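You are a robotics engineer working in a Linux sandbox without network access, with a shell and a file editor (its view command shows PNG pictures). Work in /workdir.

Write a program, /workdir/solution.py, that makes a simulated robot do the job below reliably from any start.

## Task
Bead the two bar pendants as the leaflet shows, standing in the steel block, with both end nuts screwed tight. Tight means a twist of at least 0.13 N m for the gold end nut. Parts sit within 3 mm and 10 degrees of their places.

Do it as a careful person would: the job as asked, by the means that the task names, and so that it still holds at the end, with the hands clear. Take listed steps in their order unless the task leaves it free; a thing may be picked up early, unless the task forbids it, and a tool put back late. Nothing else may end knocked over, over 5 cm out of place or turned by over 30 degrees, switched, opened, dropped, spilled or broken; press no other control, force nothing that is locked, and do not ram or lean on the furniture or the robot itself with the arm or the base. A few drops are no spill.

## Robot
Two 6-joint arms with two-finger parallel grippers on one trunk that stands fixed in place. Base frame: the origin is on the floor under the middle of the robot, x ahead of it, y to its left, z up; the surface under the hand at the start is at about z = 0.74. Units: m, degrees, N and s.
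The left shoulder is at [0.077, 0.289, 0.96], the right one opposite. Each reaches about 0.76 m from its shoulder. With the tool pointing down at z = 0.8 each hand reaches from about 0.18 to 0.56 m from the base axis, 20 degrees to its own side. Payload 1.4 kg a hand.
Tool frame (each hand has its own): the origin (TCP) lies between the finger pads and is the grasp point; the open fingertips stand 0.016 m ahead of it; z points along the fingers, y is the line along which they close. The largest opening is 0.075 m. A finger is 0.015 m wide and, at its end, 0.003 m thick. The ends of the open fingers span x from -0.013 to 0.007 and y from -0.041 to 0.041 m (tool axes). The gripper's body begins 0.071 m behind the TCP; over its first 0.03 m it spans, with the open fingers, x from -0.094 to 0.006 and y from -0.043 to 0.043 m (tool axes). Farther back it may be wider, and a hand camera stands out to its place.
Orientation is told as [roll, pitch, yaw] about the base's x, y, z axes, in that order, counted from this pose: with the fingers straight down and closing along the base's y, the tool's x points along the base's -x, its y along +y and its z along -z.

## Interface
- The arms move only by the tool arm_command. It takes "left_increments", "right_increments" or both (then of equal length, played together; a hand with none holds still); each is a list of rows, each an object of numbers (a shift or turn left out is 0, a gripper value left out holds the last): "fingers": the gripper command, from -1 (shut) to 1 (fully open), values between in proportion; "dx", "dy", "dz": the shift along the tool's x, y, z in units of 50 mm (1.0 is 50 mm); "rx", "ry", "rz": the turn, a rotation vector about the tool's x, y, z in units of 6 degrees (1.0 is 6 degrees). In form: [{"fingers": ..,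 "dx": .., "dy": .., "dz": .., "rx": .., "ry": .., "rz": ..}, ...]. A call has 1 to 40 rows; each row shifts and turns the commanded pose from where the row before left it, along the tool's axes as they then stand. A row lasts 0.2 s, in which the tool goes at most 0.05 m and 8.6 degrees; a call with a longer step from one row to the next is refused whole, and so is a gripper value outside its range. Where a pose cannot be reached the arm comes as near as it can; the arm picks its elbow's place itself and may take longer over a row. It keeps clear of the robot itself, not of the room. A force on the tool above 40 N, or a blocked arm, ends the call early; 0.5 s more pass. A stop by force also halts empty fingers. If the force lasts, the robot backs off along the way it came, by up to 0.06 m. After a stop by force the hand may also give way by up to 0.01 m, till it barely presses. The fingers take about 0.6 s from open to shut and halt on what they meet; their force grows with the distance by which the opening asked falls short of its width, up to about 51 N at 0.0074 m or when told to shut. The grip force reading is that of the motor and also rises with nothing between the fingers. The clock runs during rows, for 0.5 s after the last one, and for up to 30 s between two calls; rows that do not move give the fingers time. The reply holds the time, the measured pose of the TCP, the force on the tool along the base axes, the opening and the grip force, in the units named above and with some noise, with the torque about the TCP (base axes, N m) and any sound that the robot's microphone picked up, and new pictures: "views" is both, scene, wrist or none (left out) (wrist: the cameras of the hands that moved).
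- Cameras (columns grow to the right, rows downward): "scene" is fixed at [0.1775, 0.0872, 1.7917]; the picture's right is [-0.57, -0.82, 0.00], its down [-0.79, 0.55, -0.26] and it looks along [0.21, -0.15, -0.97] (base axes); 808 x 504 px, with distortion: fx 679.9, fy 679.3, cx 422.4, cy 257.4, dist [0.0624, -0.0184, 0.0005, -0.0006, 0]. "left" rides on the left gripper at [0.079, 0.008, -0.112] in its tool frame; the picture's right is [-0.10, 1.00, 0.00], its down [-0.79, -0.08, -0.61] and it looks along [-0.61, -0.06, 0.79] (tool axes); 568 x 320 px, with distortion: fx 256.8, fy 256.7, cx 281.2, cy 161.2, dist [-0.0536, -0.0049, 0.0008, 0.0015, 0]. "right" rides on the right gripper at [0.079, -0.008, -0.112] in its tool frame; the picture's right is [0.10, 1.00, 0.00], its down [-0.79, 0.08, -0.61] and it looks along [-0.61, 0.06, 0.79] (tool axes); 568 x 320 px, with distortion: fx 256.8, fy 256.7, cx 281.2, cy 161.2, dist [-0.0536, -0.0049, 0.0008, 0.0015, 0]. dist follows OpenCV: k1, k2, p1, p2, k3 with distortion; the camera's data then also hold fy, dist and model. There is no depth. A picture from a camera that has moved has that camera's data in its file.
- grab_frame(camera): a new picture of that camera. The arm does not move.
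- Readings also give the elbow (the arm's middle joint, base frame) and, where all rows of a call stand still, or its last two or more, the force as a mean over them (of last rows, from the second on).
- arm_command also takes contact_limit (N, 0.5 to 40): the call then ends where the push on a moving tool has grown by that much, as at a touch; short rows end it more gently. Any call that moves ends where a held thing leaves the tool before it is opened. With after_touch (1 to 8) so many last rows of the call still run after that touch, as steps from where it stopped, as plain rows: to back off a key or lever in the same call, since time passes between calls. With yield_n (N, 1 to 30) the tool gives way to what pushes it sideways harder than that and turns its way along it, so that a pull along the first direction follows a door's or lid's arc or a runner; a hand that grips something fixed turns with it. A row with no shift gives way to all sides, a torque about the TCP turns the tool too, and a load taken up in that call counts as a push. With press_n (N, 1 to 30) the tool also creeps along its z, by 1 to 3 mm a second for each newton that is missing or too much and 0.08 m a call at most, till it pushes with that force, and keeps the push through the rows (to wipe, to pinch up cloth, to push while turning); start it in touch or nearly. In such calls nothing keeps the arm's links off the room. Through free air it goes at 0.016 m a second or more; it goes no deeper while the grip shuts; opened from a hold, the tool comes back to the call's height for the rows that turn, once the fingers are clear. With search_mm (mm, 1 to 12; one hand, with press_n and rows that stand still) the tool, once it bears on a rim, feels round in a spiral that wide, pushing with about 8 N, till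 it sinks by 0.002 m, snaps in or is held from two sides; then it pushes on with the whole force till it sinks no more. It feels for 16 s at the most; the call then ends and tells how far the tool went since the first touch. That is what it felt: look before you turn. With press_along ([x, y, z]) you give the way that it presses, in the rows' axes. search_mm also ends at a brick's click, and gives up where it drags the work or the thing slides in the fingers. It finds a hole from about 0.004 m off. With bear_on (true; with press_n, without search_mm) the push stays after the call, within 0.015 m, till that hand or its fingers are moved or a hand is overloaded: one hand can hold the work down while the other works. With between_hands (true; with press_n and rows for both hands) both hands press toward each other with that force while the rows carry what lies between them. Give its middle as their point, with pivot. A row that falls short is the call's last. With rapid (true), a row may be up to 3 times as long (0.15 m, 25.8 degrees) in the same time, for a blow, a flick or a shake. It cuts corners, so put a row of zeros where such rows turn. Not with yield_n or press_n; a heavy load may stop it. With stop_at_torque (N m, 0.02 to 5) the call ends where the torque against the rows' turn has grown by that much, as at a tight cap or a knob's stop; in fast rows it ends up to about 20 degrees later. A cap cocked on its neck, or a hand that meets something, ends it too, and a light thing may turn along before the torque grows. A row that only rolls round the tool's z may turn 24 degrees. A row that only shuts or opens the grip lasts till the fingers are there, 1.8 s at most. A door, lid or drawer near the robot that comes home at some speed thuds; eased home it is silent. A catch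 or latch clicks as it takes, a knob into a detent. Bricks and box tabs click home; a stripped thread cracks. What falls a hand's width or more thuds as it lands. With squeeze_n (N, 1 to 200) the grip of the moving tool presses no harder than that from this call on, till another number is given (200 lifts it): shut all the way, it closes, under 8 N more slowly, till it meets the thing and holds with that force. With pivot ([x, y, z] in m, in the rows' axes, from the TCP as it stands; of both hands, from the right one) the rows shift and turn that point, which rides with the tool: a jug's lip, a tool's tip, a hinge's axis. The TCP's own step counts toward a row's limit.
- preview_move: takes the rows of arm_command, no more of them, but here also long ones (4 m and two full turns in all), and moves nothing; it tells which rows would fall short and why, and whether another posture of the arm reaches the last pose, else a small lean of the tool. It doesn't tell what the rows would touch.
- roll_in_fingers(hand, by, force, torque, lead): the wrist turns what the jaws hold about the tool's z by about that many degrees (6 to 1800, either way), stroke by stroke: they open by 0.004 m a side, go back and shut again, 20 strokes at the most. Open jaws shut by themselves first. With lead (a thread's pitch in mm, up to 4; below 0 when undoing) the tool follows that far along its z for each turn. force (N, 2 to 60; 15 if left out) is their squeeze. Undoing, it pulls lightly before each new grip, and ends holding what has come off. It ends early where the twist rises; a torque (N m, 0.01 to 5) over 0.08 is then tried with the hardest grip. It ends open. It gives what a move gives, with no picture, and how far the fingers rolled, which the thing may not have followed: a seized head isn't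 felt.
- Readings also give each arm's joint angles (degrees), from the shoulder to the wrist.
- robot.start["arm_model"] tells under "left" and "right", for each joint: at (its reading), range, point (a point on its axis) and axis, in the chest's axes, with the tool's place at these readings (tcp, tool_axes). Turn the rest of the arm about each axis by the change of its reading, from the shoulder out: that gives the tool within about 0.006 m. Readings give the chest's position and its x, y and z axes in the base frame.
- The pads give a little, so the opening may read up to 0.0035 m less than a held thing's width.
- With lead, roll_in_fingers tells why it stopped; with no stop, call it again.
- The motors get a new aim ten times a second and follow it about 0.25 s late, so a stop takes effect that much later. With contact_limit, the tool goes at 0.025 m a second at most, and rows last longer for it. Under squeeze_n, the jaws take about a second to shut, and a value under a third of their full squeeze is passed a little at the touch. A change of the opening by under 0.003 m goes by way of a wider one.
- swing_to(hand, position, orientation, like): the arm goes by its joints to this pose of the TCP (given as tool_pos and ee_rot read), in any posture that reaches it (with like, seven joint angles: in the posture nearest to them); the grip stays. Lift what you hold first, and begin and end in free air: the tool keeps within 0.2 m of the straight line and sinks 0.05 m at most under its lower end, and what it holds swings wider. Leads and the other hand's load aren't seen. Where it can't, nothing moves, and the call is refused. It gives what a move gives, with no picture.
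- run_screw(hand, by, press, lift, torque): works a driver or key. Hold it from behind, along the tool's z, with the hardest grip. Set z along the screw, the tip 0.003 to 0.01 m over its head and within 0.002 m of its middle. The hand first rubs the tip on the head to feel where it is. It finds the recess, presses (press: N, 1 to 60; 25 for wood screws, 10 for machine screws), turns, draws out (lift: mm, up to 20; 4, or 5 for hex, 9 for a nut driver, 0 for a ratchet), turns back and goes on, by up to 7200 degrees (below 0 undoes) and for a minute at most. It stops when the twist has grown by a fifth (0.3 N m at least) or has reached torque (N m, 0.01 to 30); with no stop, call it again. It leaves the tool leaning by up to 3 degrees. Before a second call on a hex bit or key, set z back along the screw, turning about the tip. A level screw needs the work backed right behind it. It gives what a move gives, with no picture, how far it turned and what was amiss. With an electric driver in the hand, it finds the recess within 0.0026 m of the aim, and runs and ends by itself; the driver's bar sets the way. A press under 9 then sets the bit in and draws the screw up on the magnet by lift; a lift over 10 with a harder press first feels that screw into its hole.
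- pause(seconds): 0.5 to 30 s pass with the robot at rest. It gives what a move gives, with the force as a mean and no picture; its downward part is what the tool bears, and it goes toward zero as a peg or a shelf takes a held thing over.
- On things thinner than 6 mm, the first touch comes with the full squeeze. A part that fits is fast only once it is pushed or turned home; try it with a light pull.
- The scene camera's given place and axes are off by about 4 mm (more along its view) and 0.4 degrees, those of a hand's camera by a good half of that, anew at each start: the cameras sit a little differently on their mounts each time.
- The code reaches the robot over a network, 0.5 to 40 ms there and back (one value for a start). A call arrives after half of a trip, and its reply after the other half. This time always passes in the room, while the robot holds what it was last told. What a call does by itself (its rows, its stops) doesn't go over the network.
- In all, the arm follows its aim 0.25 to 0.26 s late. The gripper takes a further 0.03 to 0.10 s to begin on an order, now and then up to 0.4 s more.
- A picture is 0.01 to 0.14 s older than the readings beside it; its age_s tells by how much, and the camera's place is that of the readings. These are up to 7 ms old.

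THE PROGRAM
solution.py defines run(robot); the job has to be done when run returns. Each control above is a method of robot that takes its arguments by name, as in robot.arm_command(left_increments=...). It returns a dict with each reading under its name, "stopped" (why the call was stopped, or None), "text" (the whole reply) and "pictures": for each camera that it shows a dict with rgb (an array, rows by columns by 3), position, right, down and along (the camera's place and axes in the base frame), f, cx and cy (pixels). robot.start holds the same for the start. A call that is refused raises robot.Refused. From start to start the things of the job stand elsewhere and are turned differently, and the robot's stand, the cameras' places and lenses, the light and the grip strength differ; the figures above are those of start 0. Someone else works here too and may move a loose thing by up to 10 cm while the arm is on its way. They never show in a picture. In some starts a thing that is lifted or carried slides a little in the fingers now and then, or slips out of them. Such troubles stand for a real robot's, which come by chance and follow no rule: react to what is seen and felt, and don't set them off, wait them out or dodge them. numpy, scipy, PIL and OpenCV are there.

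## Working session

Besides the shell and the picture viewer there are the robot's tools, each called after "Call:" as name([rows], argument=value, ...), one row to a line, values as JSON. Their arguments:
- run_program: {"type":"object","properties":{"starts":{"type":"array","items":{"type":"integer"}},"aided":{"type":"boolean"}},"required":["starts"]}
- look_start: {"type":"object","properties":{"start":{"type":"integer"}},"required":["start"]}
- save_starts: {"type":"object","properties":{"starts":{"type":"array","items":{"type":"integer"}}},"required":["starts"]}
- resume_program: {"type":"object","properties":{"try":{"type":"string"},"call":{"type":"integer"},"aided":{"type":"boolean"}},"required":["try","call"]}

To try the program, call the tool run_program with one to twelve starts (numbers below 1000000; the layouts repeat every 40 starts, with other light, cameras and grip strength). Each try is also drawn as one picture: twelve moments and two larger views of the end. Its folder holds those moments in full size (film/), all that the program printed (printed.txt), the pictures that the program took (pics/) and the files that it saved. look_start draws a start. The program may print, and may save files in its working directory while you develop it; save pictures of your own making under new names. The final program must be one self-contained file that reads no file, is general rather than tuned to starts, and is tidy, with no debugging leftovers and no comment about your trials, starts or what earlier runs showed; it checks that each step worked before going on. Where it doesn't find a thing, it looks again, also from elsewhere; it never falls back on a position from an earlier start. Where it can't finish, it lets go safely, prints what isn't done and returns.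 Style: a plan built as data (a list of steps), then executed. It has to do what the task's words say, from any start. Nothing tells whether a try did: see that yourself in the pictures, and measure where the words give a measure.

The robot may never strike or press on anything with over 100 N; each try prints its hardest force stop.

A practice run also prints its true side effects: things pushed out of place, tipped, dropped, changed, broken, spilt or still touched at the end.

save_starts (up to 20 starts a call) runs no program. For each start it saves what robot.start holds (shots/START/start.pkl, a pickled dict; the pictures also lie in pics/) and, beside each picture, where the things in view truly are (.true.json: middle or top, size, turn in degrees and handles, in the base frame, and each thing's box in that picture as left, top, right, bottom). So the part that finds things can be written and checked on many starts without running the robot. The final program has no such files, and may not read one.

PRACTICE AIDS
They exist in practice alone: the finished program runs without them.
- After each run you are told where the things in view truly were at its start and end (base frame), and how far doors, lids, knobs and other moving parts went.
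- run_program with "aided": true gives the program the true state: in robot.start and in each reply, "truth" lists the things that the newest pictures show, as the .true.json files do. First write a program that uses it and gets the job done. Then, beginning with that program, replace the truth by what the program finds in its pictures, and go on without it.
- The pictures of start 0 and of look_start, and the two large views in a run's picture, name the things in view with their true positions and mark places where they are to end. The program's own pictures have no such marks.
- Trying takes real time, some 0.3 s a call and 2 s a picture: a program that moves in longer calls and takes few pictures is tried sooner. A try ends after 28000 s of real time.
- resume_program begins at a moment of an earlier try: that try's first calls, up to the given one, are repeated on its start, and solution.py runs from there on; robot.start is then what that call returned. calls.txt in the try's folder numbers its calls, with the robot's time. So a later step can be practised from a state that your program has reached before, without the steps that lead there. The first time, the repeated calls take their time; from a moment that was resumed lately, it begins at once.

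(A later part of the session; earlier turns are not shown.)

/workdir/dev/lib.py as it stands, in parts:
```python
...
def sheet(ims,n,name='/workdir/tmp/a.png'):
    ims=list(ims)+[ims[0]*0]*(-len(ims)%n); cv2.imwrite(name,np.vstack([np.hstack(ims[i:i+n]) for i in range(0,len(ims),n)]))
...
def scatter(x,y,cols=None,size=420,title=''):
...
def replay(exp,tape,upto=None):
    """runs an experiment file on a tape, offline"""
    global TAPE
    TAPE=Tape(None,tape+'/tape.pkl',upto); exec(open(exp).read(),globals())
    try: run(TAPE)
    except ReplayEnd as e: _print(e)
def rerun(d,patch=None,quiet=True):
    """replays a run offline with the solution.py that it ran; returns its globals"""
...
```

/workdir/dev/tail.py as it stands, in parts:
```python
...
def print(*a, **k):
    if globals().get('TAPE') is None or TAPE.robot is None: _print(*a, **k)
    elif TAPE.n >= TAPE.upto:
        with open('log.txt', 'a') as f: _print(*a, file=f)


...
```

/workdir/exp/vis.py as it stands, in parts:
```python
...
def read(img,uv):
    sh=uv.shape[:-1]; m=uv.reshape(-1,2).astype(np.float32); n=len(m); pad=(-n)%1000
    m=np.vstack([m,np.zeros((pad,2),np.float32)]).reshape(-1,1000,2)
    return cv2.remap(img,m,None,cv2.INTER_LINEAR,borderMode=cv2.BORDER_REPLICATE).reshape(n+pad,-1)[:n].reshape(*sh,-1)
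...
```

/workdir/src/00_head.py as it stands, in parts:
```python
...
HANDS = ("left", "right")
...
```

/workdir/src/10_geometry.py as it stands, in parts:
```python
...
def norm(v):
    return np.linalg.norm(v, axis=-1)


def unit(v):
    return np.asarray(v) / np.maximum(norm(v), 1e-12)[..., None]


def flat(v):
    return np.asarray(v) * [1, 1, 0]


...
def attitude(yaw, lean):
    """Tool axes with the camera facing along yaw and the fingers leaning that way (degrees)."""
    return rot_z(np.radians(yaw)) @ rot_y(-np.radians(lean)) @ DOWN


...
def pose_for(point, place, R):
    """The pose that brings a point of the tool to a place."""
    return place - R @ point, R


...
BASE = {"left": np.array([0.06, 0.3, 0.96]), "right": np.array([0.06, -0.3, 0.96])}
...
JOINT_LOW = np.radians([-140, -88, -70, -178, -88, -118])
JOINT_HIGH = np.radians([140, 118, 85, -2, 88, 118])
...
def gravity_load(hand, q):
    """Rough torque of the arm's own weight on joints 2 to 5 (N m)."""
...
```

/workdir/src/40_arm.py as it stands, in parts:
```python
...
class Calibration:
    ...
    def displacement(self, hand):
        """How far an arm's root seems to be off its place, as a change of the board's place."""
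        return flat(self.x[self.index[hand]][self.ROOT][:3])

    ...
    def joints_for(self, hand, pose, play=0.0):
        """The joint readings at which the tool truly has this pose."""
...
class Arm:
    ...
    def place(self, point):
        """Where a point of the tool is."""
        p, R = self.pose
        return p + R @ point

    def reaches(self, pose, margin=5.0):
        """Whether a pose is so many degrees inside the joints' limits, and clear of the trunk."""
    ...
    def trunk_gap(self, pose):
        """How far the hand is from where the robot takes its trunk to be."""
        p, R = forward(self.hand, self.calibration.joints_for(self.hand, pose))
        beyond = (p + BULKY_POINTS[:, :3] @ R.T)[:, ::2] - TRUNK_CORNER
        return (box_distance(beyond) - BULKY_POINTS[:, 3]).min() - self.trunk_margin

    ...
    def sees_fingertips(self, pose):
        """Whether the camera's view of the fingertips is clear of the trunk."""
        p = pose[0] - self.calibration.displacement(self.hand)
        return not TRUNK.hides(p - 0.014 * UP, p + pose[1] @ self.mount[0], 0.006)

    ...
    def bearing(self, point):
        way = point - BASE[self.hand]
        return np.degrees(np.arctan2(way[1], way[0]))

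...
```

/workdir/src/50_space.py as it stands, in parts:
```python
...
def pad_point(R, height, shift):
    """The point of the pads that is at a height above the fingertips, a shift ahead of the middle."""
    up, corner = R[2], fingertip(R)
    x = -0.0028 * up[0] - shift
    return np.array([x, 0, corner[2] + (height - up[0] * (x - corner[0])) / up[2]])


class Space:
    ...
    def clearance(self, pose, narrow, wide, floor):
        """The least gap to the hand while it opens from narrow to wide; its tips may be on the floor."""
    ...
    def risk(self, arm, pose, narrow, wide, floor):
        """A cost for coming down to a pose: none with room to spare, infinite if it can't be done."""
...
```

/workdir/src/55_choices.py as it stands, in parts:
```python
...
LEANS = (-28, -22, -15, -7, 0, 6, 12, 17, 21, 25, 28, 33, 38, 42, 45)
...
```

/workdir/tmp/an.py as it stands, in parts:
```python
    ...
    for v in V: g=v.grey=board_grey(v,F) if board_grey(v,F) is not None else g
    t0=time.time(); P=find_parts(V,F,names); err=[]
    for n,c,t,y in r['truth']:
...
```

```bash
cd /workdir; cat dev/plan.py; cat dev/sum.py; cat dev/lg.sh; cat dev/tr.py; cat dev/downs.py; cat dev/ed.py; cat dev/strip.py; cat dev/holds.py
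```

```text
"""ideal-world run of the planner on layouts"""
exec(open('/workdir/dev/lib.py').read())
import time
LAY=pickle.load(open('/workdir/dev/layouts.pkl','rb'))
def tname(t):
    n=t['name']; return 'bar' if 'bar' in n else 'nut' if 'nut' in n else n.split()[0]
class RB:
    Refused=Exception
    start=pickle.load(open('/workdir/shots/0/start.pkl','rb'))
def world(i,az=None):
    L=LAY[i]; job=Job(RB); b=[t for t in L if 'board' in t['name']][0]
    job.calibration.start_over(np.array([b['centre'][0],b['centre'][1],0.]))
    F=job.fixtures
    job.parts=[Part("bar", place + BAR.half * UP) for place in F.board.point(STAND_ON_BOARD + BARS_IN_STAND)]
    for t in L:
        if 'bead' in t['name'].split() or 'nut' in t['name']:
            c=np.array(t['centre']); tilt=t['tilt'] if 15<t['tilt']<165 else 0
            job.parts.append(Part(tname(t),c).resting(float(F.ground(c)),tilt,t['yaw'] if az is None else az))
    return job
def play(job,only=None):
    out=[]
    for skill,name,side in PLAN:
        if skill is Job.tighten:
            if only is None: a,p=job.stroke_for(side); out.append(f'T{a.hand[0]}{len(p)}/{yaw_and_lean(p[0][1])[1]:.0f}')
            continue
        try: part=job.find(name)
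        except Trouble: out.append(name+'?'); job.strung[side].append(name); continue
        s=name[:2]+(str(round(part.tilt)) if part.tilt>15 else '')+':'
        if only and not only(part): job.parts.remove(part); job.strung[side].append(name); continue
        for k in range(7):
            ch=job.choices(side,part); g=ch.grip(part,job.arm)
            if g is None: s+='NOGRIP'; break
            job.arm=g.arm; h=Hold(g.arm,part,g.point,held_axis(part,g.R))
            y,l=yaw_and_lean(g.R); s+=f'{g.arm.hand[0]}{l:.0f}'+('e' if abs(h.axis[1])>.7 else '')
            if ch.over_slot(h,g.R) is not None: break
            _,place,R=ch.put_down(h); job.parts.remove(part)
            part=part.moved(place,R@h.axis); s+=f'>{yaw_and_lean(R)[1]:.0f}'+(f'({part.tilt:.0f})' if part.tilt>1 else '')+','
            part=part.settled(BOARD_Z); job.parts.append(part)
        else: s+='LOOP'
        job.parts.remove(part); job.strung[side].append(name); out.append(s)
    return out
if __name__=='__main__':
    for i in [int(a) for a in sys.argv[1:]] or range(40):
        t=time.process_time(); o=play(world(i)); print(i,*[x for x in o if not x.endswith(('l21','r21')) or ',' in x],'%.0fs'%(time.process_time()-t))
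"""sum.py RUN: troubles of each start"""
import sys,glob,re
for d in sorted(glob.glob('/workdir/runs/'+sys.argv[1]+'*'),key=lambda d:int(d.split('start')[-1])):
    L=open(d+'/log.txt').read().split('\n'); n=0; out=[]; nd=0
    for l in L:
        m=re.match(r'(\d+) (\d+) ',l)
        if m:
            n=m.group(1); t=m.group(2)
            if ' short ' in l: out.append(f'{n}:SHORT')
        elif l.startswith('Not done'): nd+=1
        elif l and not l.startswith('Both'): out.append(f'{n}:'+l.replace(' part','').replace('the ','')[:int(sys.argv[2]) if len(sys.argv)>2 else 70])
    o=[]
    for x in out:
        if o and o[-1].split(':',1)[1].rstrip('*')==x.split(':',1)[1]: o[-1]+='*'
        else: o.append(x)
    print(d.split('start')[-1],f't={t}','DONE' if any(l.startswith('Both') for l in L) else f'LEFT {nd}',' | '.join(o))
#!/bin/bash
# lg.sh RUN_startN from to [exclude regex]
awk -v a=$2 -v b=$3 '($1+0>=a && $1+0<=b)' /workdir/runs/$1/log.txt | grep -v -E "${4:-line up|colour|look }" | cut -c1-${5:-150}
"""tr.py RUN from to name: true places of the named things, where they change, and the moving tool"""
exec(open('/workdir/dev/lib.py').read())
T=pickle.load(open('/workdir/runs/'+sys.argv[1]+'/tape.pkl','rb')); last=None
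for i in range(int(sys.argv[2]),min(len(T),int(sys.argv[3])+1)):
    n,k,r=T[i]; h='left' if 'left_increments' in k else 'right'
    s=[(*np.round(np.array(t['centre'])*1e3).astype(int).tolist(),round(t.get('tilt',0))) for t in r.get('truth') or [] if sys.argv[4] in t['name']]
    if s and s!=last: print(i,h[0],(np.array(r[h+'_tool_pos'])*1e3).round(),round(r[h+'_opening']*1e3,1),*s); last=s
"""downs.py RUN [v]: every descent onto a rod: estimate against truth"""
exec(open('/workdir/dev/lib.py').read())
import re
def downs(d):
    T=pickle.load(open(d+'/tape.pkl','rb')); out=[]; over=False; tries=0
    for l in open(d+'/log.txt'):
        w=l.split()
        if '=====' in l: name,side=w[4],w[5]
        if ' grip ' in l: over=False; tries=0; hand='left' if ' left ' in l else 'right'; gl=re.findall(r'\[(.*?)\]',l)[1]
        if ' over ' in l: over=True; n0=int(w[0]); ov=np.array(re.findall(r'\[(.*?)\]',l)[0].split(),float)
        if ' down ' in l and over and 'put' not in l:
            n=int(w[0]); e,lag=[np.array(x.split(),float) for x in re.findall(r'\[(.*?)\]',l)]
            def rel(n):
                t=T[n][2]['truth']; blk=[x for x in t if 'block' in x['name']]
                if not blk: return None
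                tip=np.array(blk[0]['centre'])*[1,1,0]+[0,SLOT_Y[side],.84]
                c=[x for x in t if name in x['name'].split()]
                if not c: return None
                c=min(c,key=lambda x:norm(np.array(x['centre'])-tip-[0,0,.008])); bars=[x for x in t if 'bar' in x['name']]
                return (np.array(c['centre'])-tip)*1e3-[0,0,8 if name=='nut' else 6],c['tilt'],min(bars,key=lambda x:norm(np.array(x['centre'])-tip))['tilt'] if bars else -1
            out.append(dict(n=n,name=name,side=side,hand=hand,tries=tries,e=e,lag=lag,true=rel(n),before=rel(n-1),calls=n-n0,over=ov,true_over=rel(n0),q=np.array(T[n][2][hand+'_joint angles']),gl=gl)); tries+=1; over=False
    return out
if __name__=='__main__':
  for d in sorted(glob.glob('/workdir/runs/'+sys.argv[1]+'*')):
    D=downs(d)
    if len(sys.argv)>2:
        for o in D: _print(o['n'],o['name'],o['hand'][0],o['tries'],'calls',o['calls'],'est',o['e'].round(1),'true',*o['true'] or '','before',*(o['before'] or [''])[:1],'over',o['over'][2],o['true_over'] and o['true_over'][0][2].round(),'lag',o['lag'][1],'q3',o['q'][3])
    else: _print(d[-3:],*[f"{o['name'][:2]}{o['hand'][0]}{o['side'][0].upper()}{-o['e'][2]:.1f}" if o['tries']==0 else f"/{-o['e'][2]:.1f}" for o in D])
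def sub(f,a,b,n=1):
    f='/workdir/'+f; s=open(f).read(); assert a in s,(f,a); open(f,'w').write(s.replace(a,b) if n==0 else s.replace(a,b,n))
def span(f,a,b,new):
    """replace from the start of a up to (not including) b; b=None: to the end"""
    f='/workdir/'+f; s=open(f).read(); i=s.index(a); j=len(s) if b is None else s.index(b,i+1); open(f,'w').write(s[:i]+new+s[j:])
"""strip.py run from [to] [h S n dy]: crops around the fingertips"""
import sys
exec(open('/workdir/dev/lib.py').read())
a=sys.argv[1:]; d=a[0] if '/' in a[0] else sorted(glob.glob('/workdir/runs/'+a[0]+'*'))[-1]
v=[int(x) for x in a[1:]]; v+= [0,9999,36,4,5,0][len(v):]
T=load_tape(d); ims=[]
for i,(n,k,r) in enumerate(T):
    if v[0]<=i<=v[1] and r.get('pictures'):
        for h,p in r['pictures'].items():
            if h=='scene': continue
            ims.append(label(crop(p['rgb'],(280,125-v[5]),v[2],v[3],True) if v[2] else np.ascontiguousarray(p['rgb'][::-1,::-1,::-1]),f'{i} {h[0]}'))
sheet(ims,v[4])
"""holds.py RUN: true place of the held part in the tool frame (through the program's calibration) at each measure_hold"""
exec(open('/workdir/dev/lib.py').read())
def collect(d):
    rows=[]
    def patch(G):
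        J=G['Job']; m0=J.measure_hold
        def mh(self,view):
            before=self.hold.point; m0(self,view); T=G['TAPE']
            allt=[t for n,k,r in T.log[:40] for t in r.get('truth') or []]
            B=np.array([t for t in allt if 'board' in t['name']][0]['centre'])*[1,1,0]
            arm=self.arm; p,R=arm.pose; nm=self.hold.part.name
            c=[t for t in T.truth if nm in t['name'].split()]
            if not c: return
            w=[self.fixtures.board.point(np.array(t['centre'])-B) for t in c]; k=int(np.argmin([norm(x-p) for x in w]))
            true=w[k]-(0.0215*R@self.hold.axis if nm=='bar' else 0)
            v=view.at(*arm.mount)
            rows.append(dict(run=d,n=T.n,name=nm,hand=arm.hand,before=before,est=self.hold.point,axis=self.hold.axis,true=(true-p)@R,tilt=c[k]['tilt'],yaw=c[k]['yaw'],R=R,p=p,id=id(self.hold.part),located=view.located,opening=arm.opening,
                 view=dict(rgb=cv2.imencode('.png',v.rgb)[1],p=v.p,R=v.R,f=v.f,c=v.c,dist=v.dist,opening=arm.opening)))
        J.measure_hold=mh
    rerun(d,patch); return rows
if __name__=='__main__':
    for d in sorted(glob.glob('/workdir/runs/'+sys.argv[1]+'*')):
        if len(sys.argv)>2 and int(d[-1])%2!=int(sys.argv[2]): continue
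        pickle.dump(collect(d),open(d+'/holds.pkl','wb'))
```

```bash
cd /workdir; dev/lg.sh 030_start176 0 400 | head -60; cat > tmp/e1.py <<'E'
exec(open('/workdir/dev/lib.py').read())
def patch(G):
    C=G['Choices']; g0=C.grip
    def g(self,part,last):
        r=g0(self,part,last)
        if r is None:
            import copyreg
            G['STOP']=(self,part); raise G['ReplayEnd']('nogrip')
        return r
    C.grip=g
G=rerun('/workdir/runs/030_start176',patch)
ch,part=G['STOP']
cal=ch.arms['left'].calibration
pickle.dump(dict(x=cal.x,board=cal.board,part=(part.name,part.centre,part.axis),balls=ch.space.balls,mounts={h:a.mount for h,a in ch.arms.items()}),open('/workdir/tmp/s176.pkl','wb'))
print(part.centre,cal.board,[cal.displacement(h) for h in HANDS])
floor=.74
for arm in ch.arms.values():
    b=arm.bearing(part.centre); rows=[]
    for turn in range(-105,106,15):
        s=''
        for lean in LEANS:
            R=attitude(b+turn,lean); pose=pose_for(pad_point(R,.006,0),part.centre,R)
            q=cal.joints_for(arm.hand,pose)
            if min((q-JOINT_LOW).min(),(JOINT_HIGH-q).min())<np.radians(5): c='j'
            elif arm.trunk_gap(pose)<.005: c='t'
            elif not arm.reaches(pose): c='r'
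            elif not arm.sees_fingertips(pose): c='s'
            else:
                gap=ch.space.clearance(pose,.0137,.022,floor); r=ch.space.risk(arm,pose,.0137,.022,floor)
                c='c' if gap<-.002 else 'w' if r==np.inf else 'O'
            s+=c
        print(arm.hand[0],round(b+turn),s)
E
python3 tmp/e1.py
```

```text
0 0 ===== seat bar left 0
6 13 board [ 0.32 -0.12  0.    0.32 -0.08  0.    0.32 -0.15  0.    0.34 -0.13 -0.1   0.34 -0.1  -0.13] [0.96 0.96 0.   0.   0.  ]
6 13 board at [ 317.18 -104.38    0.  ]
24 67 bar [0.2  0.33 0.   0.   0.   0.32 0.36 0.   0.14 0.28] [0.07 0.16 0.   0.   0.   0.24 0.25 0.   0.42 0.22]
24 67 bar [0.19 0.3  0.   0.   0.   0.37 0.33 0.   0.35 0.3 ] [0.06 0.12 0.   0.   0.   0.22 0.19 0.   0.46 0.3 ]
24 67 survey red:0.92/4.9 pink:0.85/4.9 blue:0.85/4.6 blue:0.84/4.7 yellow:0.84/4.9 black:0.77/5.0 purple:0.72/5.0 white:0.69/4.9 green:0.66/4.6 white
24 67 parts bar[ 367. -335.] bar[ 367. -275.] red[184. -53.] pink[317. 166.] blue[ 190. -193.] blue[491.   8.] yellow[425.  46.] black[177. 145.] purp
24 67 grip bar [ 367.18 -274.68  768.7 ] right [30. 17.] [ 0.82  0.   13.39] True
25 80 sighted bar [0.43 0.27 0.  ] 0.41 [ 367.61 -274.41  768.7 ]
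30 86 touch 0.1
31 87 seen at 0.2
31 87 sighted bar [-0.16 -0.1   0.  ] 0.42 [ 367.45 -274.52  768.7 ]
31 87 off [-1.14  0.67 -0.21]
32 89 shut 12.7
33 91 hold [ 2.13 -0.   14.06] [-0.36  0.    0.11] 0.32
34 95 hold [ 2.6  -0.   13.91] [ 0.48  0.   -0.15] 0.32
38 100     down [-0.9  -1.7  -2.24] [-0.03  0.72 -0.   -0.02 -0.04  0.02]
39 103   slid [ 0.21 -0.58 -3.43]
40 105   upright [ -0.62  -0.66 -10.54]
41 106 seated [-0.47 -1.1  -0.77]
44 110 rod [ 0.57 -0.23  0.  ] 0.7
44 110 ===== seat bar right 0
44 110 grip bar [ 367.18 -334.68  768.7 ] right [-30.  17.] [ 0.82  0.   13.39] True
45 115 sighted bar [ 0.39 -0.35  0.  ] 0.41 [ 367.58 -335.03  768.7 ]
48 120 touch 0.1
49 121 seen at 0.1
49 121 sighted bar [ 0.17 -0.09  0.  ] 0.42 [ 367.75 -335.12  768.7 ]
49 121 off [-0.18 -0.3  -0.05]
50 123 shut 12.9
51 124 hold [ 1.62 -0.   14.19] [ 0.24  0.   -0.07] 0.27
52 129 hold [ 1.86 -0.   14.12] [ 0.24  0.   -0.07] 0.28
55 133     down [-1.46 -0.52 -2.06] [-0.01  0.65 -0.03  0.15 -0.04  0.02]
56 136   slid [ 0.16 -0.02 -2.74]
57 138   upright [-0.7  -0.35 -9.01]
58 139 seated [-0.46 -0.52 -0.7 ]
63 145 rod [ 0.56 -1.26  0.  ] 0.62
63 145 ===== string red left 0
string red (left): there is no way to grip the red part
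63 145 ===== string red left 1
82 194 bar [0.18 0.21 0.31 0.19 0.   0.13 0.13 0.   0.   0.  ] [0.28 0.38 0.47 0.38 0.   0.07 0.16 0.   0.   0.  ]
82 194 bar [0.17 0.16 0.   0.28 0.13 0.13 0.15 0.   0.   0.  ] [0.28 0.29 0.   0.45 0.24 0.05 0.11 0.   0.   0.  ]
82 194 survey blue:0.80/4.8 red:0.76/4.8 blue:0.75/4.4 pink:0.75/4.9 yellow:0.74/5.0 green:0.73/5.0 white:0.68/4.8 white:0.62/4.1 black:0.62/4.2 purpl
82 194 parts blue[491.   8.] red[184. -54.] blue[ 190. -193.] pink[316. 165.] yellow[425.  45.] green[403.  79.] white[ 270. -243.] white[235. -38.] b
string red (left): there is no way to grip the red part
82 194 ===== string red left 2
105 259 bar [0.   0.14 0.   0.   0.   0.21 0.16 0.   0.2  0.08] [0.   0.15 0.   0.   0.   0.19 0.17 0.   0.41 0.23]
105 259 bar [0.   0.17 0.   0.   0.   0.19 0.19 0.   0.25 0.  ] [0.   0.12 0.   0.   0.   0.17 0.14 0.   0.41 0.  ]
105 259 survey blue:0.83/4.7 purple:0.80/4.8 pink:0.77/4.9 green:0.75/5.0 yellow:0.74/4.9 white:0.72/4.9 blue:0.69/4.2 white:0.65/4.5 black:0.62/4.1 n
105 259 parts blue[491.   8.] purple[262. 118.] pink[317. 165.] green[403.  80.] yellow[424.  46.] white[235. -38.] blue[ 190. -193.] white[ 271. -244
string red (left): there is no way to grip the red part
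105 259 ===== string red left 3
111 289 board [ 0.32 -0.12  0.    0.32 -0.08  0.    0.32 -0.15  0.    0.34 -0.14 -0.1   0.34 -0.1  -0.1 ] [0.96 0.96 0.   0.   0.  ]
111 289 board at [ 317.11 -104.29    0.  ]
127 343 bar [0.15 0.15 0.1  0.   0.   0.2  0.17 0.   0.29 0.12] [0.1  0.23 0.13 0.   0.   0.23 0.23 0.   0.47 0.29]
127 343 bar [0.15 0.18 0.   0.   0.   0.19 0.   0.   0.   0.13] [0.07 0.17 0.   0.   0.   0.2  0.   0.   0.   0.38]
127 343 survey red:0.93/4.9 blue:0.89/4.9 purple:0.86/5.0 blue:0.85/4.8 yellow:0.81/4.9 green:0.78/4.9 pink:0.77/4.9 black:0.68/4.8 white:0.67/4.6 whi
127 343 parts red[184. -54.] blue[490.   9.] purple[262. 117.] blue[ 190. -193.] yellow[424.  46.] green[403.  80.] pink[316. 166.] black[176. 145.] w
string red (left): there is no way to grip the red part
127 343 ===== string red left 4
148 404 bar [0.2  0.19 0.   0.17 0.1  0.13 0.15 0.   0.   0.  ] [0.24 0.25 0.   0.43 0.21 0.07 0.16 0.   0.   0.  ]
  end: ReplayEnd('nogrip')
[ 0.18 -0.05  0.75] [ 0.32 -0.1   0.  ] [array([ 0.,  0., -0.]), array([ 0., -0., -0.])]
l -176 tttttttttjjjjjj
l -161 ttttttttttttttt
l -146 ttttttttttttttt
l -131 ttttttttttttttt
l -116 ttttttttttttttt
l -101 jtttttttttttttt
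l -86 jtttttttttttttt
l -71 jtttttttttttttt
l -56 jtttttttttttttt
l -41 jtttttttttttttt
l -26 ttttttttttttttt
l -11 ttttttttttttttt
l 4 ccssttttttttttt
l 19 ttttttttttttttt
l 34 tttttttttttjjjj
r -42 tttttttttjjjjjj
r -27 tttttttttttttjj
r -12 ttttttttttttttt
r 3 csssttttttttttt
r 18 ttttttttttttttt
r 33 ttttttttttttttt
r 48 ttttttttttttttt
r 63 ttttttttttttttt
r 78 ttttttttttttttt
r 93 ttttttttttttttt
r 108 ttttttttttttttt
r 123 ttttttttttttttt
r 138 ttttttttttttttt
r 153 ttttttttttttttj
r 168 ttttttttttjjjjj
```

```bash
cd /workdir; for d in runs/02[89]_* runs/030_*; do echo -n "$(basename $d) "; awk '/=====/{s=$4" "$5" "$6} /SLID/{printf "%s[%s %.1f] ", $1, s, $4} /stopped/{printf "!!%s ", $0}' $d/log.txt; echo; done | cut -c1-220; python3 dev/sum.py 030 60
```

```text
028_start121 
028_start122 
028_start124 
028_start125 
028_start127 
028_start131 
028_start133 !!!!!! stopped 311 stopped in row 28 (left hand): the arm was blocked (forearm on something outside); the commanded pose is now the measured one !!string yellow (right): the left arm was stopped on its way 
028_start134 
028_start136 
028_start140 
028_start145 
028_start157 !!string green (right): the left arm was stopped on its way !!!!!! stopped 209 stopped in row 4 (left hand): the force on the tool passed its limit at 40 N (the readings are from after the stop); the command
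029_start121 85[string red left 3.9] 
029_start122 129[string blue right 1.8] 
029_start124 
029_start125 166[string blue right 0.9] 
029_start133 
029_start134 
029_start136 
029_start140 
029_start145 152[string blue right 0.9] 231[string white left 1.9] 402[cap nut right 2.1] 
029_start167 
029_start171 378[cap nut right 4.4] 469[cap nut right 2.7] 
029_start178 203[string black left 0.9] 
030_start176 
030_start180 30[seat bar left 0.9] !!!!!! stopped 48 stopped in row 11 (right hand): the held thing left the tool; the commanded pose is now the measured one !!seat bar (right): the right arm was stopped on its way 
030_start182 226[string black left 2.2] 
030_start187 66[string red left 2.2] 102[string white left 2.1] 
030_start188 181[string white left 1.9] 
030_start191 
030_start197 215[string white left 1.5] 289[string white left 3.5] 342[string white left 6.5] 
030_start201 
030_start211 398[cap nut right 3.1] 
030_start213 410[cap nut left 1.9] 
030_start214 
030_start215 
176 t=465 LEFT 12 63:string red (left): there is no way to grip red*****
180 t=444 LEFT 13 47:!!!! stopped 48 stopped in row 11 (right hand): held thing l | 48:SHORT | 48:seat bar (right): right arm was stopped on its way | 71:seat bar (right): bar is not where it was seen****
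182 t=1116 DONE 141:string black (left): black is not where it was seen | 247:string black (left): black is not in its place
187 t=1148 DONE 
188 t=1182 DONE 
191 t=1112 DONE 70:string red (left): red is not where it was seen
197 t=1529 DONE 240:string white (left): white is not in its place**
201 t=1056 DONE 
211 t=1069 DONE 
213 t=1240 DONE 160:string blue (right): fingers do not hold the
214 t=982 DONE 
215 t=1201 DONE 
```

```bash
cd /workdir; ls runs/*/holds.pkl 2>/dev/null | wc -l; (OMP_NUM_THREADS=1 python3 -u dev/holds.py 030 0; OMP_NUM_THREADS=1 python3 -u dev/holds.py 029 0) > tmp/o0.txt 2>&1 &
cd /workdir; sed -i 's/        pickle.dump(collect(d)/        if not _os.path.exists(d+"\/tape.pkl"): continue\n        pickle.dump(collect(d)/' dev/holds.py; sleep 1; dev/lg.sh 030_start182 205 250
```

```text
10
205 384 hold [ 1.96 -0.25 12.69] [ 0.  0. -0.] 0.7
205 384 rod [0.23 0.56 0.  ] 0.64
205 384   over [-2.69 -1.   12.65]
209 389     down [2.55 2.06 0.53] [-0.07  1.48  0.22  0.43 -0.02  0.03]
211 392 hold [ 1.96 -0.25 12.69] [ 0.  0. -0.] 0.68
211 392 rod [0.62 0.41 0.  ] 0.6
211 392   over [-0.62 -0.   12.72]
215 397     down [-1.17 -1.29 -3.63] [-0.05  1.01 -0.06  0.06 -0.01  0.01]
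216 398     again [-6.65 -0.36 -9.72] [-0.01  0.78 -0.01  0.03 -0.02 -0.  ]
218 401 hold [ 0.91  0.   13.09] [-1.05  0.25  0.4 ] 0.77
218 401 rod [-0.09  0.09  0.  ] 0.72
218 401   over [ 0.95 -0.66 12.72]
224 408     down [1.54 1.65 2.33] [ 0.02  1.86  0.13  0.22 -0.11  0.04]
226 410 SLID 2.2496516896149537 0.68
226 410 hold [ 1.71  0.12 15.2 ] [0.8  0.12 2.1 ] 0.52
226 410 rod [0.4  0.38 0.  ] 0.69
226 410   over [-0.99 -0.2  10.78]
231 416     down [1.84 1.29 0.45] [-0.07  1.58  0.03  0.47 -0.03  0.02]
233 418 hold [ 1.71  0.12 15.2 ] [ 0.  0. -0.] 0.67
233 418 rod [0.44 0.59 0.  ] 0.68
233 418   over [-3.02 -0.91 12.72]
241 426     down [-1.42 -1.88 -6.47] [-0.04  0.53 -0.1   0.12 -0.06  0.05]
242 428 lowered [-0.21 -0.28 -1.29]
245 432 on bar black [-3.17 -3.52  0.  ] 0.23
246 434 on bar black [-2.1  -3.98  0.  ] 0.26
247 438 on bar black [-3.81 -1.76  0.  ] 0.24
247 438 ===== string black left 2
```

```bash
cd /workdir; (OMP_NUM_THREADS=1 python3 -u dev/holds.py 030 1; OMP_NUM_THREADS=1 python3 -u dev/holds.py 029 1) > tmp/o1.txt 2>&1 &
cd /workdir; dev/lg.sh 030_start197 205 242; python3 dev/tr.py 030_start182 215 275 black
```

```text
205 396 on bar yellow [-0.16 -0.39  0.  ] 1.0
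205 396 ===== string white left 0
205 396 grip white [516.95 -58.06 746.  ] right [61. 21.] [ 1.    0.   13.07] True
208 402 sighted white [-3.46  1.74  0.  ] 0.66 [513.48 -56.31 746.  ]
208 402 resting 2.15 1.64
212 408 touch -0.7
213 410 seen at 2.0
213 410 sighted white [ 0.52 -0.68  0.  ] 0.67 [514.   -56.99 746.  ]
213 410 off [-1.76  0.98 -1.62]
214 411 shut 13.4
215 413 SLID 1.4999999999999953 0.53
215 413 hold [ 3.21 -0.01 13.83] [0.53 0.01 1.4 ] 0.45
216 417 hold [ 2.16 -0.26 14.24] [-1.05 -0.25  0.41] 0.78
216 417 rod [0.02 1.04 0.  ] 0.67
216 417   over [-1.68 -3.84 15.85]
220 422     down [1.03 0.98 1.73] [ 0.02  1.71  0.08  0.12  0.05 -0.06]
222 424 hold [ 2.16 -0.26 14.24] [ 0.  0. -0.] 0.8
222 424 rod [0.09 0.74 0.  ] 0.73
222 424   over [-1.24 -0.09 10.29]
226 429     down [1.86 2.13 0.98] [ 0.12  1.32  0.51  0.2  -0.16 -0.  ]
228 431 hold [ 2.16 -0.26 14.24] [ 0.  0. -0.] 0.81
228 431 rod [0.36 0.97 0.  ] 0.73
228 431   over [-1.32 -0.05 12.69]
234 438     down [-1.48 -0.9  -5.1 ] [-0.03  0.73 -0.03  0.07 -0.1  -0.02]
235 439 lowered [-1.04 -1.33 -0.21]
238 442 on bar white [0.12 3.08 0.  ] 0.19
239 445 on bar white [-1.85  2.28  0.  ] 0.17
240 449 on bar white [ 1.69 -2.25  0.  ] 0.31
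240 449 ===== string white left 1
215 r [332. -56. 861.] 13.1 (335, -65, 840, 3)
216 r [330. -58. 854.] 13.1 (333, -67, 834, 4)
217 r [329. -60. 870.] 13.1 (332, -68, 849, 4)
218 r [334. -54. 878.] 13.1 (338, -63, 857, 0)
219 r [334. -53. 878.] 13.1 (338, -61, 857, 1)
220 r [337. -52. 878.] 13.1 (340, -59, 855, 1)
221 r [336. -52. 869.] 13.1 (339, -60, 846, 1)
222 r [332. -54. 868.] 13.0 (336, -63, 846, 2)
223 r [334. -53. 869.] 13.0 (337, -61, 846, 1)
224 r [335. -52. 867.] 13.1 (338, -61, 845, 1)
225 r [334. -54. 870.] 13.0 (336, -62, 846, 2)
226 r [332. -55. 878.] 13.0 (337, -64, 855, 1)
227 r [336. -54. 879.] 13.0 (340, -63, 855, 0)
228 r [335. -56. 872.] 13.0 (339, -64, 849, 1)
230 r [336. -56. 872.] 13.0 (340, -63, 849, 1)
231 r [337. -54. 868.] 13.1 (340, -63, 845, 1)
232 r [336. -56. 871.] 13.1 (339, -64, 847, 2)
233 r [331. -56. 880.] 13.1 (336, -66, 857, 1)
234 r [337. -51. 882.] 13.1 (342, -60, 859, 1)
235 r [340. -49. 883.] 13.1 (344, -58, 859, 1)
236 r [338. -51. 871.] 13.1 (342, -60, 848, 0)
238 r [335. -53. 870.] 13.1 (339, -62, 847, 1)
239 r [336. -52. 871.] 13.1 (340, -60, 847, 1)
240 r [336. -52. 870.] 13.1 (341, -61, 847, 1)
241 r [334. -54. 860.] 13.1 (338, -63, 838, 2)
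242 r [333. -53. 839.] 13.1 (337, -63, 816, 1)
243 r [333. -53. 838.] 13.1 (337, -63, 815, 1)
244 r [333. -53. 838.] 25.0 (413, -3, 756, 0)
270 l [412.  -1. 768.] 14.0 (412, -3, 756, 0)
271 l [410.   1. 785.] 14.0 (410, -1, 773, 0)
274 l [333. -62. 873.] 14.0 (333, -64, 861, 1)
275 l [338. -67. 874.] 14.0 (337, -70, 862, 1)
```

```bash
cd /workdir; dev/lg.sh 030_start182 185 204; python3 dev/downs.py 030_start182 v | cut -c1-200; python3 dev/strip.py 030_start182 198 240 40 4 4
```

```text
189 365     down [0.56 0.77 0.76] [-0.11  1.56  0.19  0.2   0.01  0.  ]
191 368 hold [ 1.96 -0.25 12.69] [ 0.  0. -0.] 0.7
191 368 rod [-0.04  0.31  0.  ] 0.71
191 368   over [-0.72 -0.45 13.09]
195 373     down [1.07 1.9  0.65] [ 0.13  1.64 -0.05  0.46 -0.09 -0.02]
197 375 hold [ 1.96 -0.25 12.69] [ 0.  0. -0.] 0.71
197 375 rod [0.31 0.47 0.  ] 0.68
197 375   over [-0.76 -0.39 13.24]
203 382     down [0.8  0.22 0.64] [-0.17  1.61  0.07  0.2   0.08  0.03]
77 red l 0 calls 4 est [-1.1  1.1 -4.7] true [-2.  1. -5.] 2 1 before [ 0. -1.  6.] over 15.43 15.0 lag 0.71 q3 85.0
95 green l 0 calls 5 est [-0.3  0.6 -2.9] true [-1.  0. -3.] 1 0 before [ 0. -2.  7.] over 15.22 15.0 lag 0.94 q3 62.7
112 white l 0 calls 4 est [-0.7  0.5 -4.3] true [-1.  1. -4.] 1 1 before [ 0. -1.  3.] over 14.69 15.0 lag 0.67 q3 84.9
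135 blue l 0 calls 8 est [-0.   0.4 -1.8] true [ 0.  1. -3.] 2 0 before [0. 0. 2.] over 18.91 19.0 lag 1.14 q3 58.5
189 black r 0 calls 9 est [0.6 0.8 0.8] true [ 2.  3. -1.] 1 1 before [1. 2. 1.] over 13.7 12.0 lag 1.56 q3 116.4
195 black r 1 calls 4 est [1.1 1.9 0.6] true [ 2.  2. -1.] 1 1 before [2. 2. 3.] over 13.09 11.0 lag 1.64 q3 115.2
203 black r 2 calls 6 est [0.8 0.2 0.6] true [ 4.  3. -1.] 1 1 before [4. 3. 2.] over 13.24 11.0 lag 1.61 q3 115.4
209 black r 3 calls 4 est [2.6 2.1 0.5] true [ 5.  5. -1.] 1 2 before [3. 4. 4.] over 12.65 11.0 lag 1.48 q3 115.6
215 black r 4 calls 4 est [-1.2 -1.3 -3.6] true [ 0.  0. -6.] 3 0 before [2. 1. 1.] over 12.72 11.0 lag 1.01 q3 115.1
224 black r 5 calls 6 est [1.5 1.6 2.3] true [ 3.  4. -1.] 1 1 before [2. 4. 0.] over 12.72 11.0 lag 1.86 q3 115.2
231 black r 6 calls 5 est [1.8 1.3 0.4] true [ 5.  2. -1.] 1 2 before [5. 2. 3.] over 10.78 9.0 lag 1.58 q3 115.4
241 black r 7 calls 8 est [-1.4 -1.9 -6.5] true [ 3.  2. -8.] 2 4 before [6. 4. 1.] over 12.72 11.0 lag 0.53 q3 115.4
278 black l 0 calls 4 est [-0.2  1.  -5.2] true [-1.  0. -6.] 2 0 before [ 0. -1.  3.] over 14.83 15.0 lag 0.69 q3 84.8
299 yellow l 0 calls 5 est [-0.3  1.4 -3.2] true [-2.  1. -3.] 1 1 before [ 0. -1.  4.] over 15.04 15.0 lag 1.25 q3 60.4
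326 white l 0 calls 7 est [-0.4  0.3 -2.6] true [-1.  0. -2.] 1 0 before [ 0. -1.  4.] over 17.07 18.0 lag 0.99 q3 88.6
344 blue r 0 calls 3 est [-1.8 -0.5 -5.4] true [-2.  0. -5.] 2 2 before [1. 2. 5.] over 11.38 12.0 lag 0.72 q3 126.3
367 nut r 0 calls 6 est [ 0.   0.2 -4.4] true [-1. -1. -5.] 0 0 before [0. 0. 2.] over 12.62 13.0 lag 0.75 q3 115.5
455 nut r 0 calls 5 est [-1.1 -0.6 -4.5] true [-2. -1. -5.] 1 1 before [0. 1. 3.] over 12.3 12.0 lag 0.81 q3 126.0
```

View /workdir/tmp/a.png

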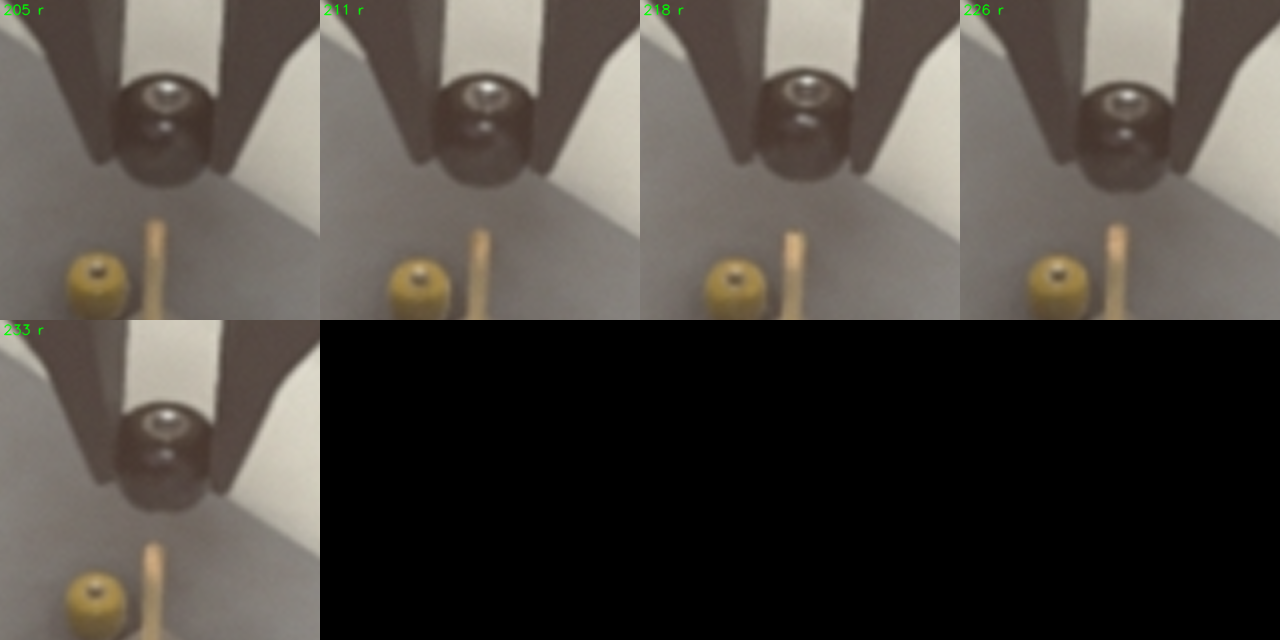

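```bash
cd /workdir; sleep 240; cat tmp/o0.txt tmp/o1.txt | sort | uniq -c; ls -la runs/029*/holds.pkl runs/030*/holds.pkl | wc -l; dev/lg.sh 030_start182 165 186; dev/lg.sh 030_start213 140 162
```

```text
22
170 343 touch 0.3
173 345 seen at 0.9
173 345 sighted black [-0.19 -0.37  0.  ] 0.9 [482.73  64.32 746.  ]
173 345 off [-0.51 -0.56 -0.45]
174 347 shut 13.5
177 350 hold [ 1.61 -0.12 12.83] [ 0.12 -0.12 -0.04] 0.75
180 356 hold [ 1.96 -0.25 12.69] [ 0.35 -0.12 -0.13] 0.7
180 356 rod [-0.13  0.4   0.  ] 0.67
180 356   over [-3.01 -2.42 13.7 ]
145 277 touch 1.6
148 280 seen at -0.2
148 280 sighted blue [-2.    3.36  0.  ] 0.46 [681.14  79.55 747.39]
148 280 off [-3.18  2.48  0.04]
156 290 touch 0.2
159 293 seen at -0.0
159 293 sighted blue [0.62 0.05 0.  ] 0.45 [681.76  79.6  747.39]
159 293 off [0.29 0.55 0.02]
160 295 shut 0.0
160 295 ===== string blue right 1
```

```bash
cd /workdir; cat > tmp/h.py <<'E'
exec(open('/workdir/dev/lib.py').read())
rows=[r for f in sorted(glob.glob('/workdir/runs/029*/holds.pkl')+glob.glob('/workdir/runs/030*/holds.pkl')) for r in pickle.load(open(f,'rb'))]
print(len(rows))
out=[]
for r in rows:
    if r['name']=='bar' or not r['located']: continue
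    if r['p'][2]<0.84: continue
    ray=unit(r['est']-r['view']['p']); e=r['true']-r['est']; perp=np.cross(ray,[0,1,0])
    out.append((r['run'][-12:],r['n'],r['name'],r['hand'][0],e@ray*1e3,e@perp*1e3,e[1]*1e3,r['est']*1e3))
A=np.array([o[4:7] for o in out]); print(len(A),np.median(A,0),A.std(0),np.percentile(A[:,0],[1,5,25,50,75,95,99]))
for o in out:
    if abs(o[4]-np.median(A[:,0]))>2.3: print(*o[:4],np.round(o[4:7],1),o[7].round(1))
import collections
by=collections.defaultdict(list)
for o in out: by[o[0][-3:]+o[0][:3]+o[3]].append(o[4])
print({k:(round(np.median(v),1),round(np.std(v),1)) for k,v in by.items()})
E
python3 tmp/h.py | sed 's/np.float64//g'
```

```text
568
207 [-0.79 -0.45 -0.35] [1.01 0.35 0.43] [-2.24 -1.86 -1.29 -0.79 -0.27  0.96  3.22]
029_start121 86 red r [ 1.7 -0.4 -0. ] [ 2.8  0.1 17. ]
030_start182 180 black r [ 2.9  0.1 -0.2] [ 2.  -0.2 12.7]
030_start182 191 black r [ 3.  -0.4  0.5] [ 2.  -0.2 12.7]
030_start182 197 black r [ 3.4 -0.2 -0.3] [ 2.  -0.2 12.7]
030_start182 205 black r [ 2.2 -0.4 -0.2] [ 2.  -0.2 12.7]
030_start182 211 black r [ 2.7 -0.  -0.5] [ 2.  -0.2 12.7]
030_start182 218 black r [3.2 0.3 0.1] [ 0.9  0.  13.1]
030_start182 226 black r [ 3.2  0.3 -0.3] [ 1.7  0.1 15.2]
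030_start182 233 black r [ 2.9  0.2 -0.9] [ 1.7  0.1 15.2]
030_start188 181 white l [ 1.6 -0.4 -0.5] [ 1.7  0.1 15.2]
{'121029r': ((-1.1), (1.1)), '121029l': ((0.2), (0.4)), '122029l': ((-0.0), (0.1)), '122029r': ((-1.7), (0.3)), '124029l': ((-0.3), (0.4)), '124029r': ((-1.3), (0.5)), '125029l': ((0.1), (0.5)), '125029r': ((-1.0), (0.6)), '133029r': ((-1.2), (0.4)), '134029l': ((-0.4), (0.3)), '134029r': ((-1.4), (0.7)), '145029r': ((-1.6), (0.4)), '145029l': ((-0.7), (0.5)), '167029r': ((-0.9), (0.5)), '167029l': ((0.0), (0.2)), '171029r': ((-1.1), (0.3)), '171029l': ((0.0), (0.6)), '178029r': ((-1.4), (0.2)), '178029l': ((-0.3), (0.4)), '182030l': ((-0.8), (0.4)), '182030r': ((2.9), (1.7)), '187030r': ((-1.2), (0.2)), '187030l': ((-0.6), (0.8)), '188030l': ((-0.2), (1.1)), '188030r': ((-0.8), (0.3)), '191030l': ((-0.4), (0.3)), '191030r': ((-1.0), (0.2)), '201030r': ((-1.5), (0.5)), '201030l': ((-1.0), (0.3)), '211030r': ((-1.8), (0.1)), '211030l': ((-0.5), (0.7)), '213030r': ((-1.0), (0.6)), '214030l': ((-0.5), (0.3)), '214030r': ((-1.2), (0.2)), '215030l': ((-0.6), (0.1)), '215030r': ((-1.3), (0.3))}
```

```bash
cd /workdir; dev/lg.sh 030_start182 158 181 xx; python3 dev/tr.py 030_start182 160 181 black;  python3 dev/strip.py 030_start182 165 181 50 3 4
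```

```text
159 316 look r True 128/143
159 316 bar [0.12 0.13 0.   0.   0.   0.17 0.2  0.3  0.22 0.  ] [0.07 0.15 0.   0.   0.   0.28 0.38 0.46 0.38 0.  ]
159 316 bar [0.13 0.17 0.   0.   0.   0.16 0.17 0.   0.29 0.14] [0.05 0.11 0.   0.   0.   0.28 0.29 0.   0.45 0.26]
159 316 survey black:0.90/5.0 yellow:0.89/5.0 blue:0.83/4.9 pink:0.74/5.0 nut:0.71/5.0 purple:0.67/4.6 nut:0.65/4.5 white:0.40/2.0
159 316 parts black[485.  65.] yellow[374. -12.] blue[ 469. -279.] pink[327. 168.] nut[ 342. -380.] purple[271. 120.] nut[ 426. -254.] white[484. -35.
159 316 grip black [485.07  64.75 746.  ] right [60. 21.] [ 1.    0.   13.07] True
162 332 look r True 86/89
162 332 sighted black [-2.15 -0.07  0.  ] 1.13 [482.92  64.69 746.  ]
162 332 colour black [ 0.1  -0.07 -0.44] 0.1
164 336     line up [-2.88 -0.14] [ 0.15  0.52  1.01 -1.13 -0.19 -0.39]
166 338     line up [ 2.25 -0.24] [ 0.06  0.06 -0.35 -0.25  0.02 -0.02]
168 340     line up [-0.63 -0.31] [ 0.04 -0.01 -0.21  0.32  0.   -0.  ]
170 343 touch 0.3
173 345 look r True 89/96
173 345 seen at 0.9
173 345 sighted black [-0.19 -0.37  0.  ] 0.9 [482.73  64.32 746.  ]
173 345 off [-0.51 -0.56 -0.45]
174 347 shut 13.5
177 350 look r True 90/93
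177 350 hold [ 1.61 -0.12 12.83] [ 0.12 -0.12 -0.04] 0.75
180 356 look r True 207/209
180 356 hold [ 1.96 -0.25 12.69] [ 0.35 -0.12 -0.13] 0.7
180 356 rod [-0.13  0.4   0.  ] 0.67
180 356   over [-3.01 -2.42 13.7 ]
180 356     line up [-7.71  2.28] [ 0.29  1.1  -0.01 -0.44 -0.46 -0.53]
181 357     line up [-3.33  0.57] [ 0.11  0.02 -0.32 -0.86  0.51 -0.04]
160 r [481.  80. 799.] 27.0 (483, 66, 746, 0)
174 r [481.  79. 770.] 13.5 (483, 67, 746, 0)
175 r [482.  77. 787.] 13.5 (482, 66, 762, 1)
176 r [482.  77. 787.] 13.5 (482, 66, 762, 0)
178 r [332. -57. 879.] 14.0 (336, -67, 858, 0)
181 r [334. -54. 879.] 14.0 (337, -63, 857, 1)
```

View /workdir/tmp/a.png

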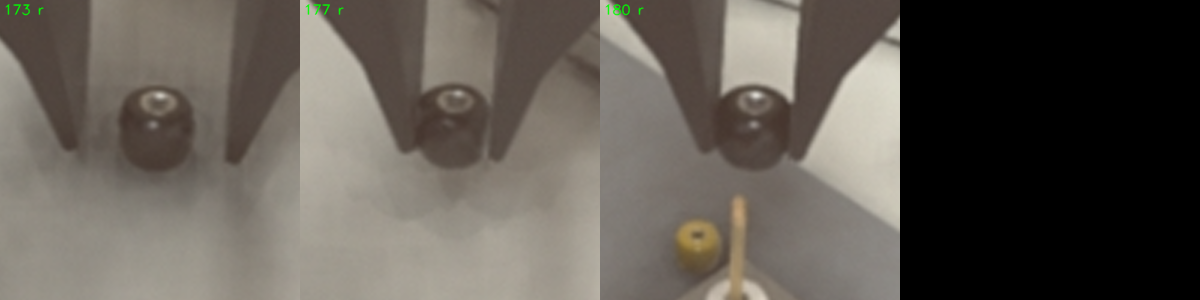

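```bash
cd /workdir; cat > tmp/h2.py <<'E'
exec(open('/workdir/dev/lib.py').read())
import re
def collect(d):
    rows=[]
    def patch(G):
        A=G['Arm']; l0=A.lower
        def lower(self,point,z,look=False):
            z0=self.place(point)[2]; lag0=np.degrees(self.lag); r=l0(self,point,z,look); f=sys._getframe(1)
            rows.append(dict(run=d,n=G['TAPE'].n,who=f.f_code.co_name,line=f.f_lineno,hand=self.hand,z0=z0,goal=z,z=r,lag0=lag0,lag=np.degrees(self.lag),L=norm(flat(self.place(point)-BASE[self.hand])),load=gravity_load(self.hand,self.q)[0],q=self.q))
            return r
        A.lower=lower
        G['find_parts']=G['find_parts']
    rerun(d,patch); return rows
for d in sorted(glob.glob('/workdir/runs/030*')):
    if int(d[-1])%2!=int(sys.argv[1]) or not _os.path.exists(d+'/tape.pkl'): continue
    pickle.dump(collect(d),open(d+'/lowers.pkl','wb'))
E
(OMP_NUM_THREADS=1 python3 tmp/h2.py 0 & OMP_NUM_THREADS=1 python3 tmp/h2.py 1; wait) 2>&1 | sort | uniq -c
cat > tmp/h.py <<'E'
exec(open('/workdir/dev/lib.py').read())
rows=[r for f in sorted(glob.glob('/workdir/runs/030*/lowers.pkl')) for r in pickle.load(open(f,'rb'))]
import collections; print(collections.Counter((r['who'],r['line']) for r in rows))
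L0=min(r['line'] for r in rows if r['who']=='come_down')
free=[r for r in rows if r['who']=='come_down' and r['line']==L0 and r['z0']-r['z']>.001]
P0=min(r['line'] for r in rows if r['who']=='pick')
pk=[r for r in rows if r['who']=='pick' and r['line']==P0]
col=lambda R:[(255,0,0) if r['hand']=='left' else (0,0,255) for r in R]
sheet([scatter([r['L'] for r in free],[r['lag'][1] for r in free],col(free),title='free lag vs L'),
 scatter([r['L'] for r in pk],[r['lag'][1] for r in pk],col(pk),title='pick lag vs L'),
 scatter([r['L'] for r in pk],[(r['goal']+.005-r['z'])*1e3 for r in pk],col(pk),title='pick depth vs L')],3)
E
python3 tmp/h.py
```

```text
Counter({('pick', 1819): 136, ('come_down', 1228): 119, ('come_down', 1230): 119, ('put_on', 1948): 43, ('put_down', 1863): 18, ('pick', 1821): 2, ('seat', 1906): 1})
```

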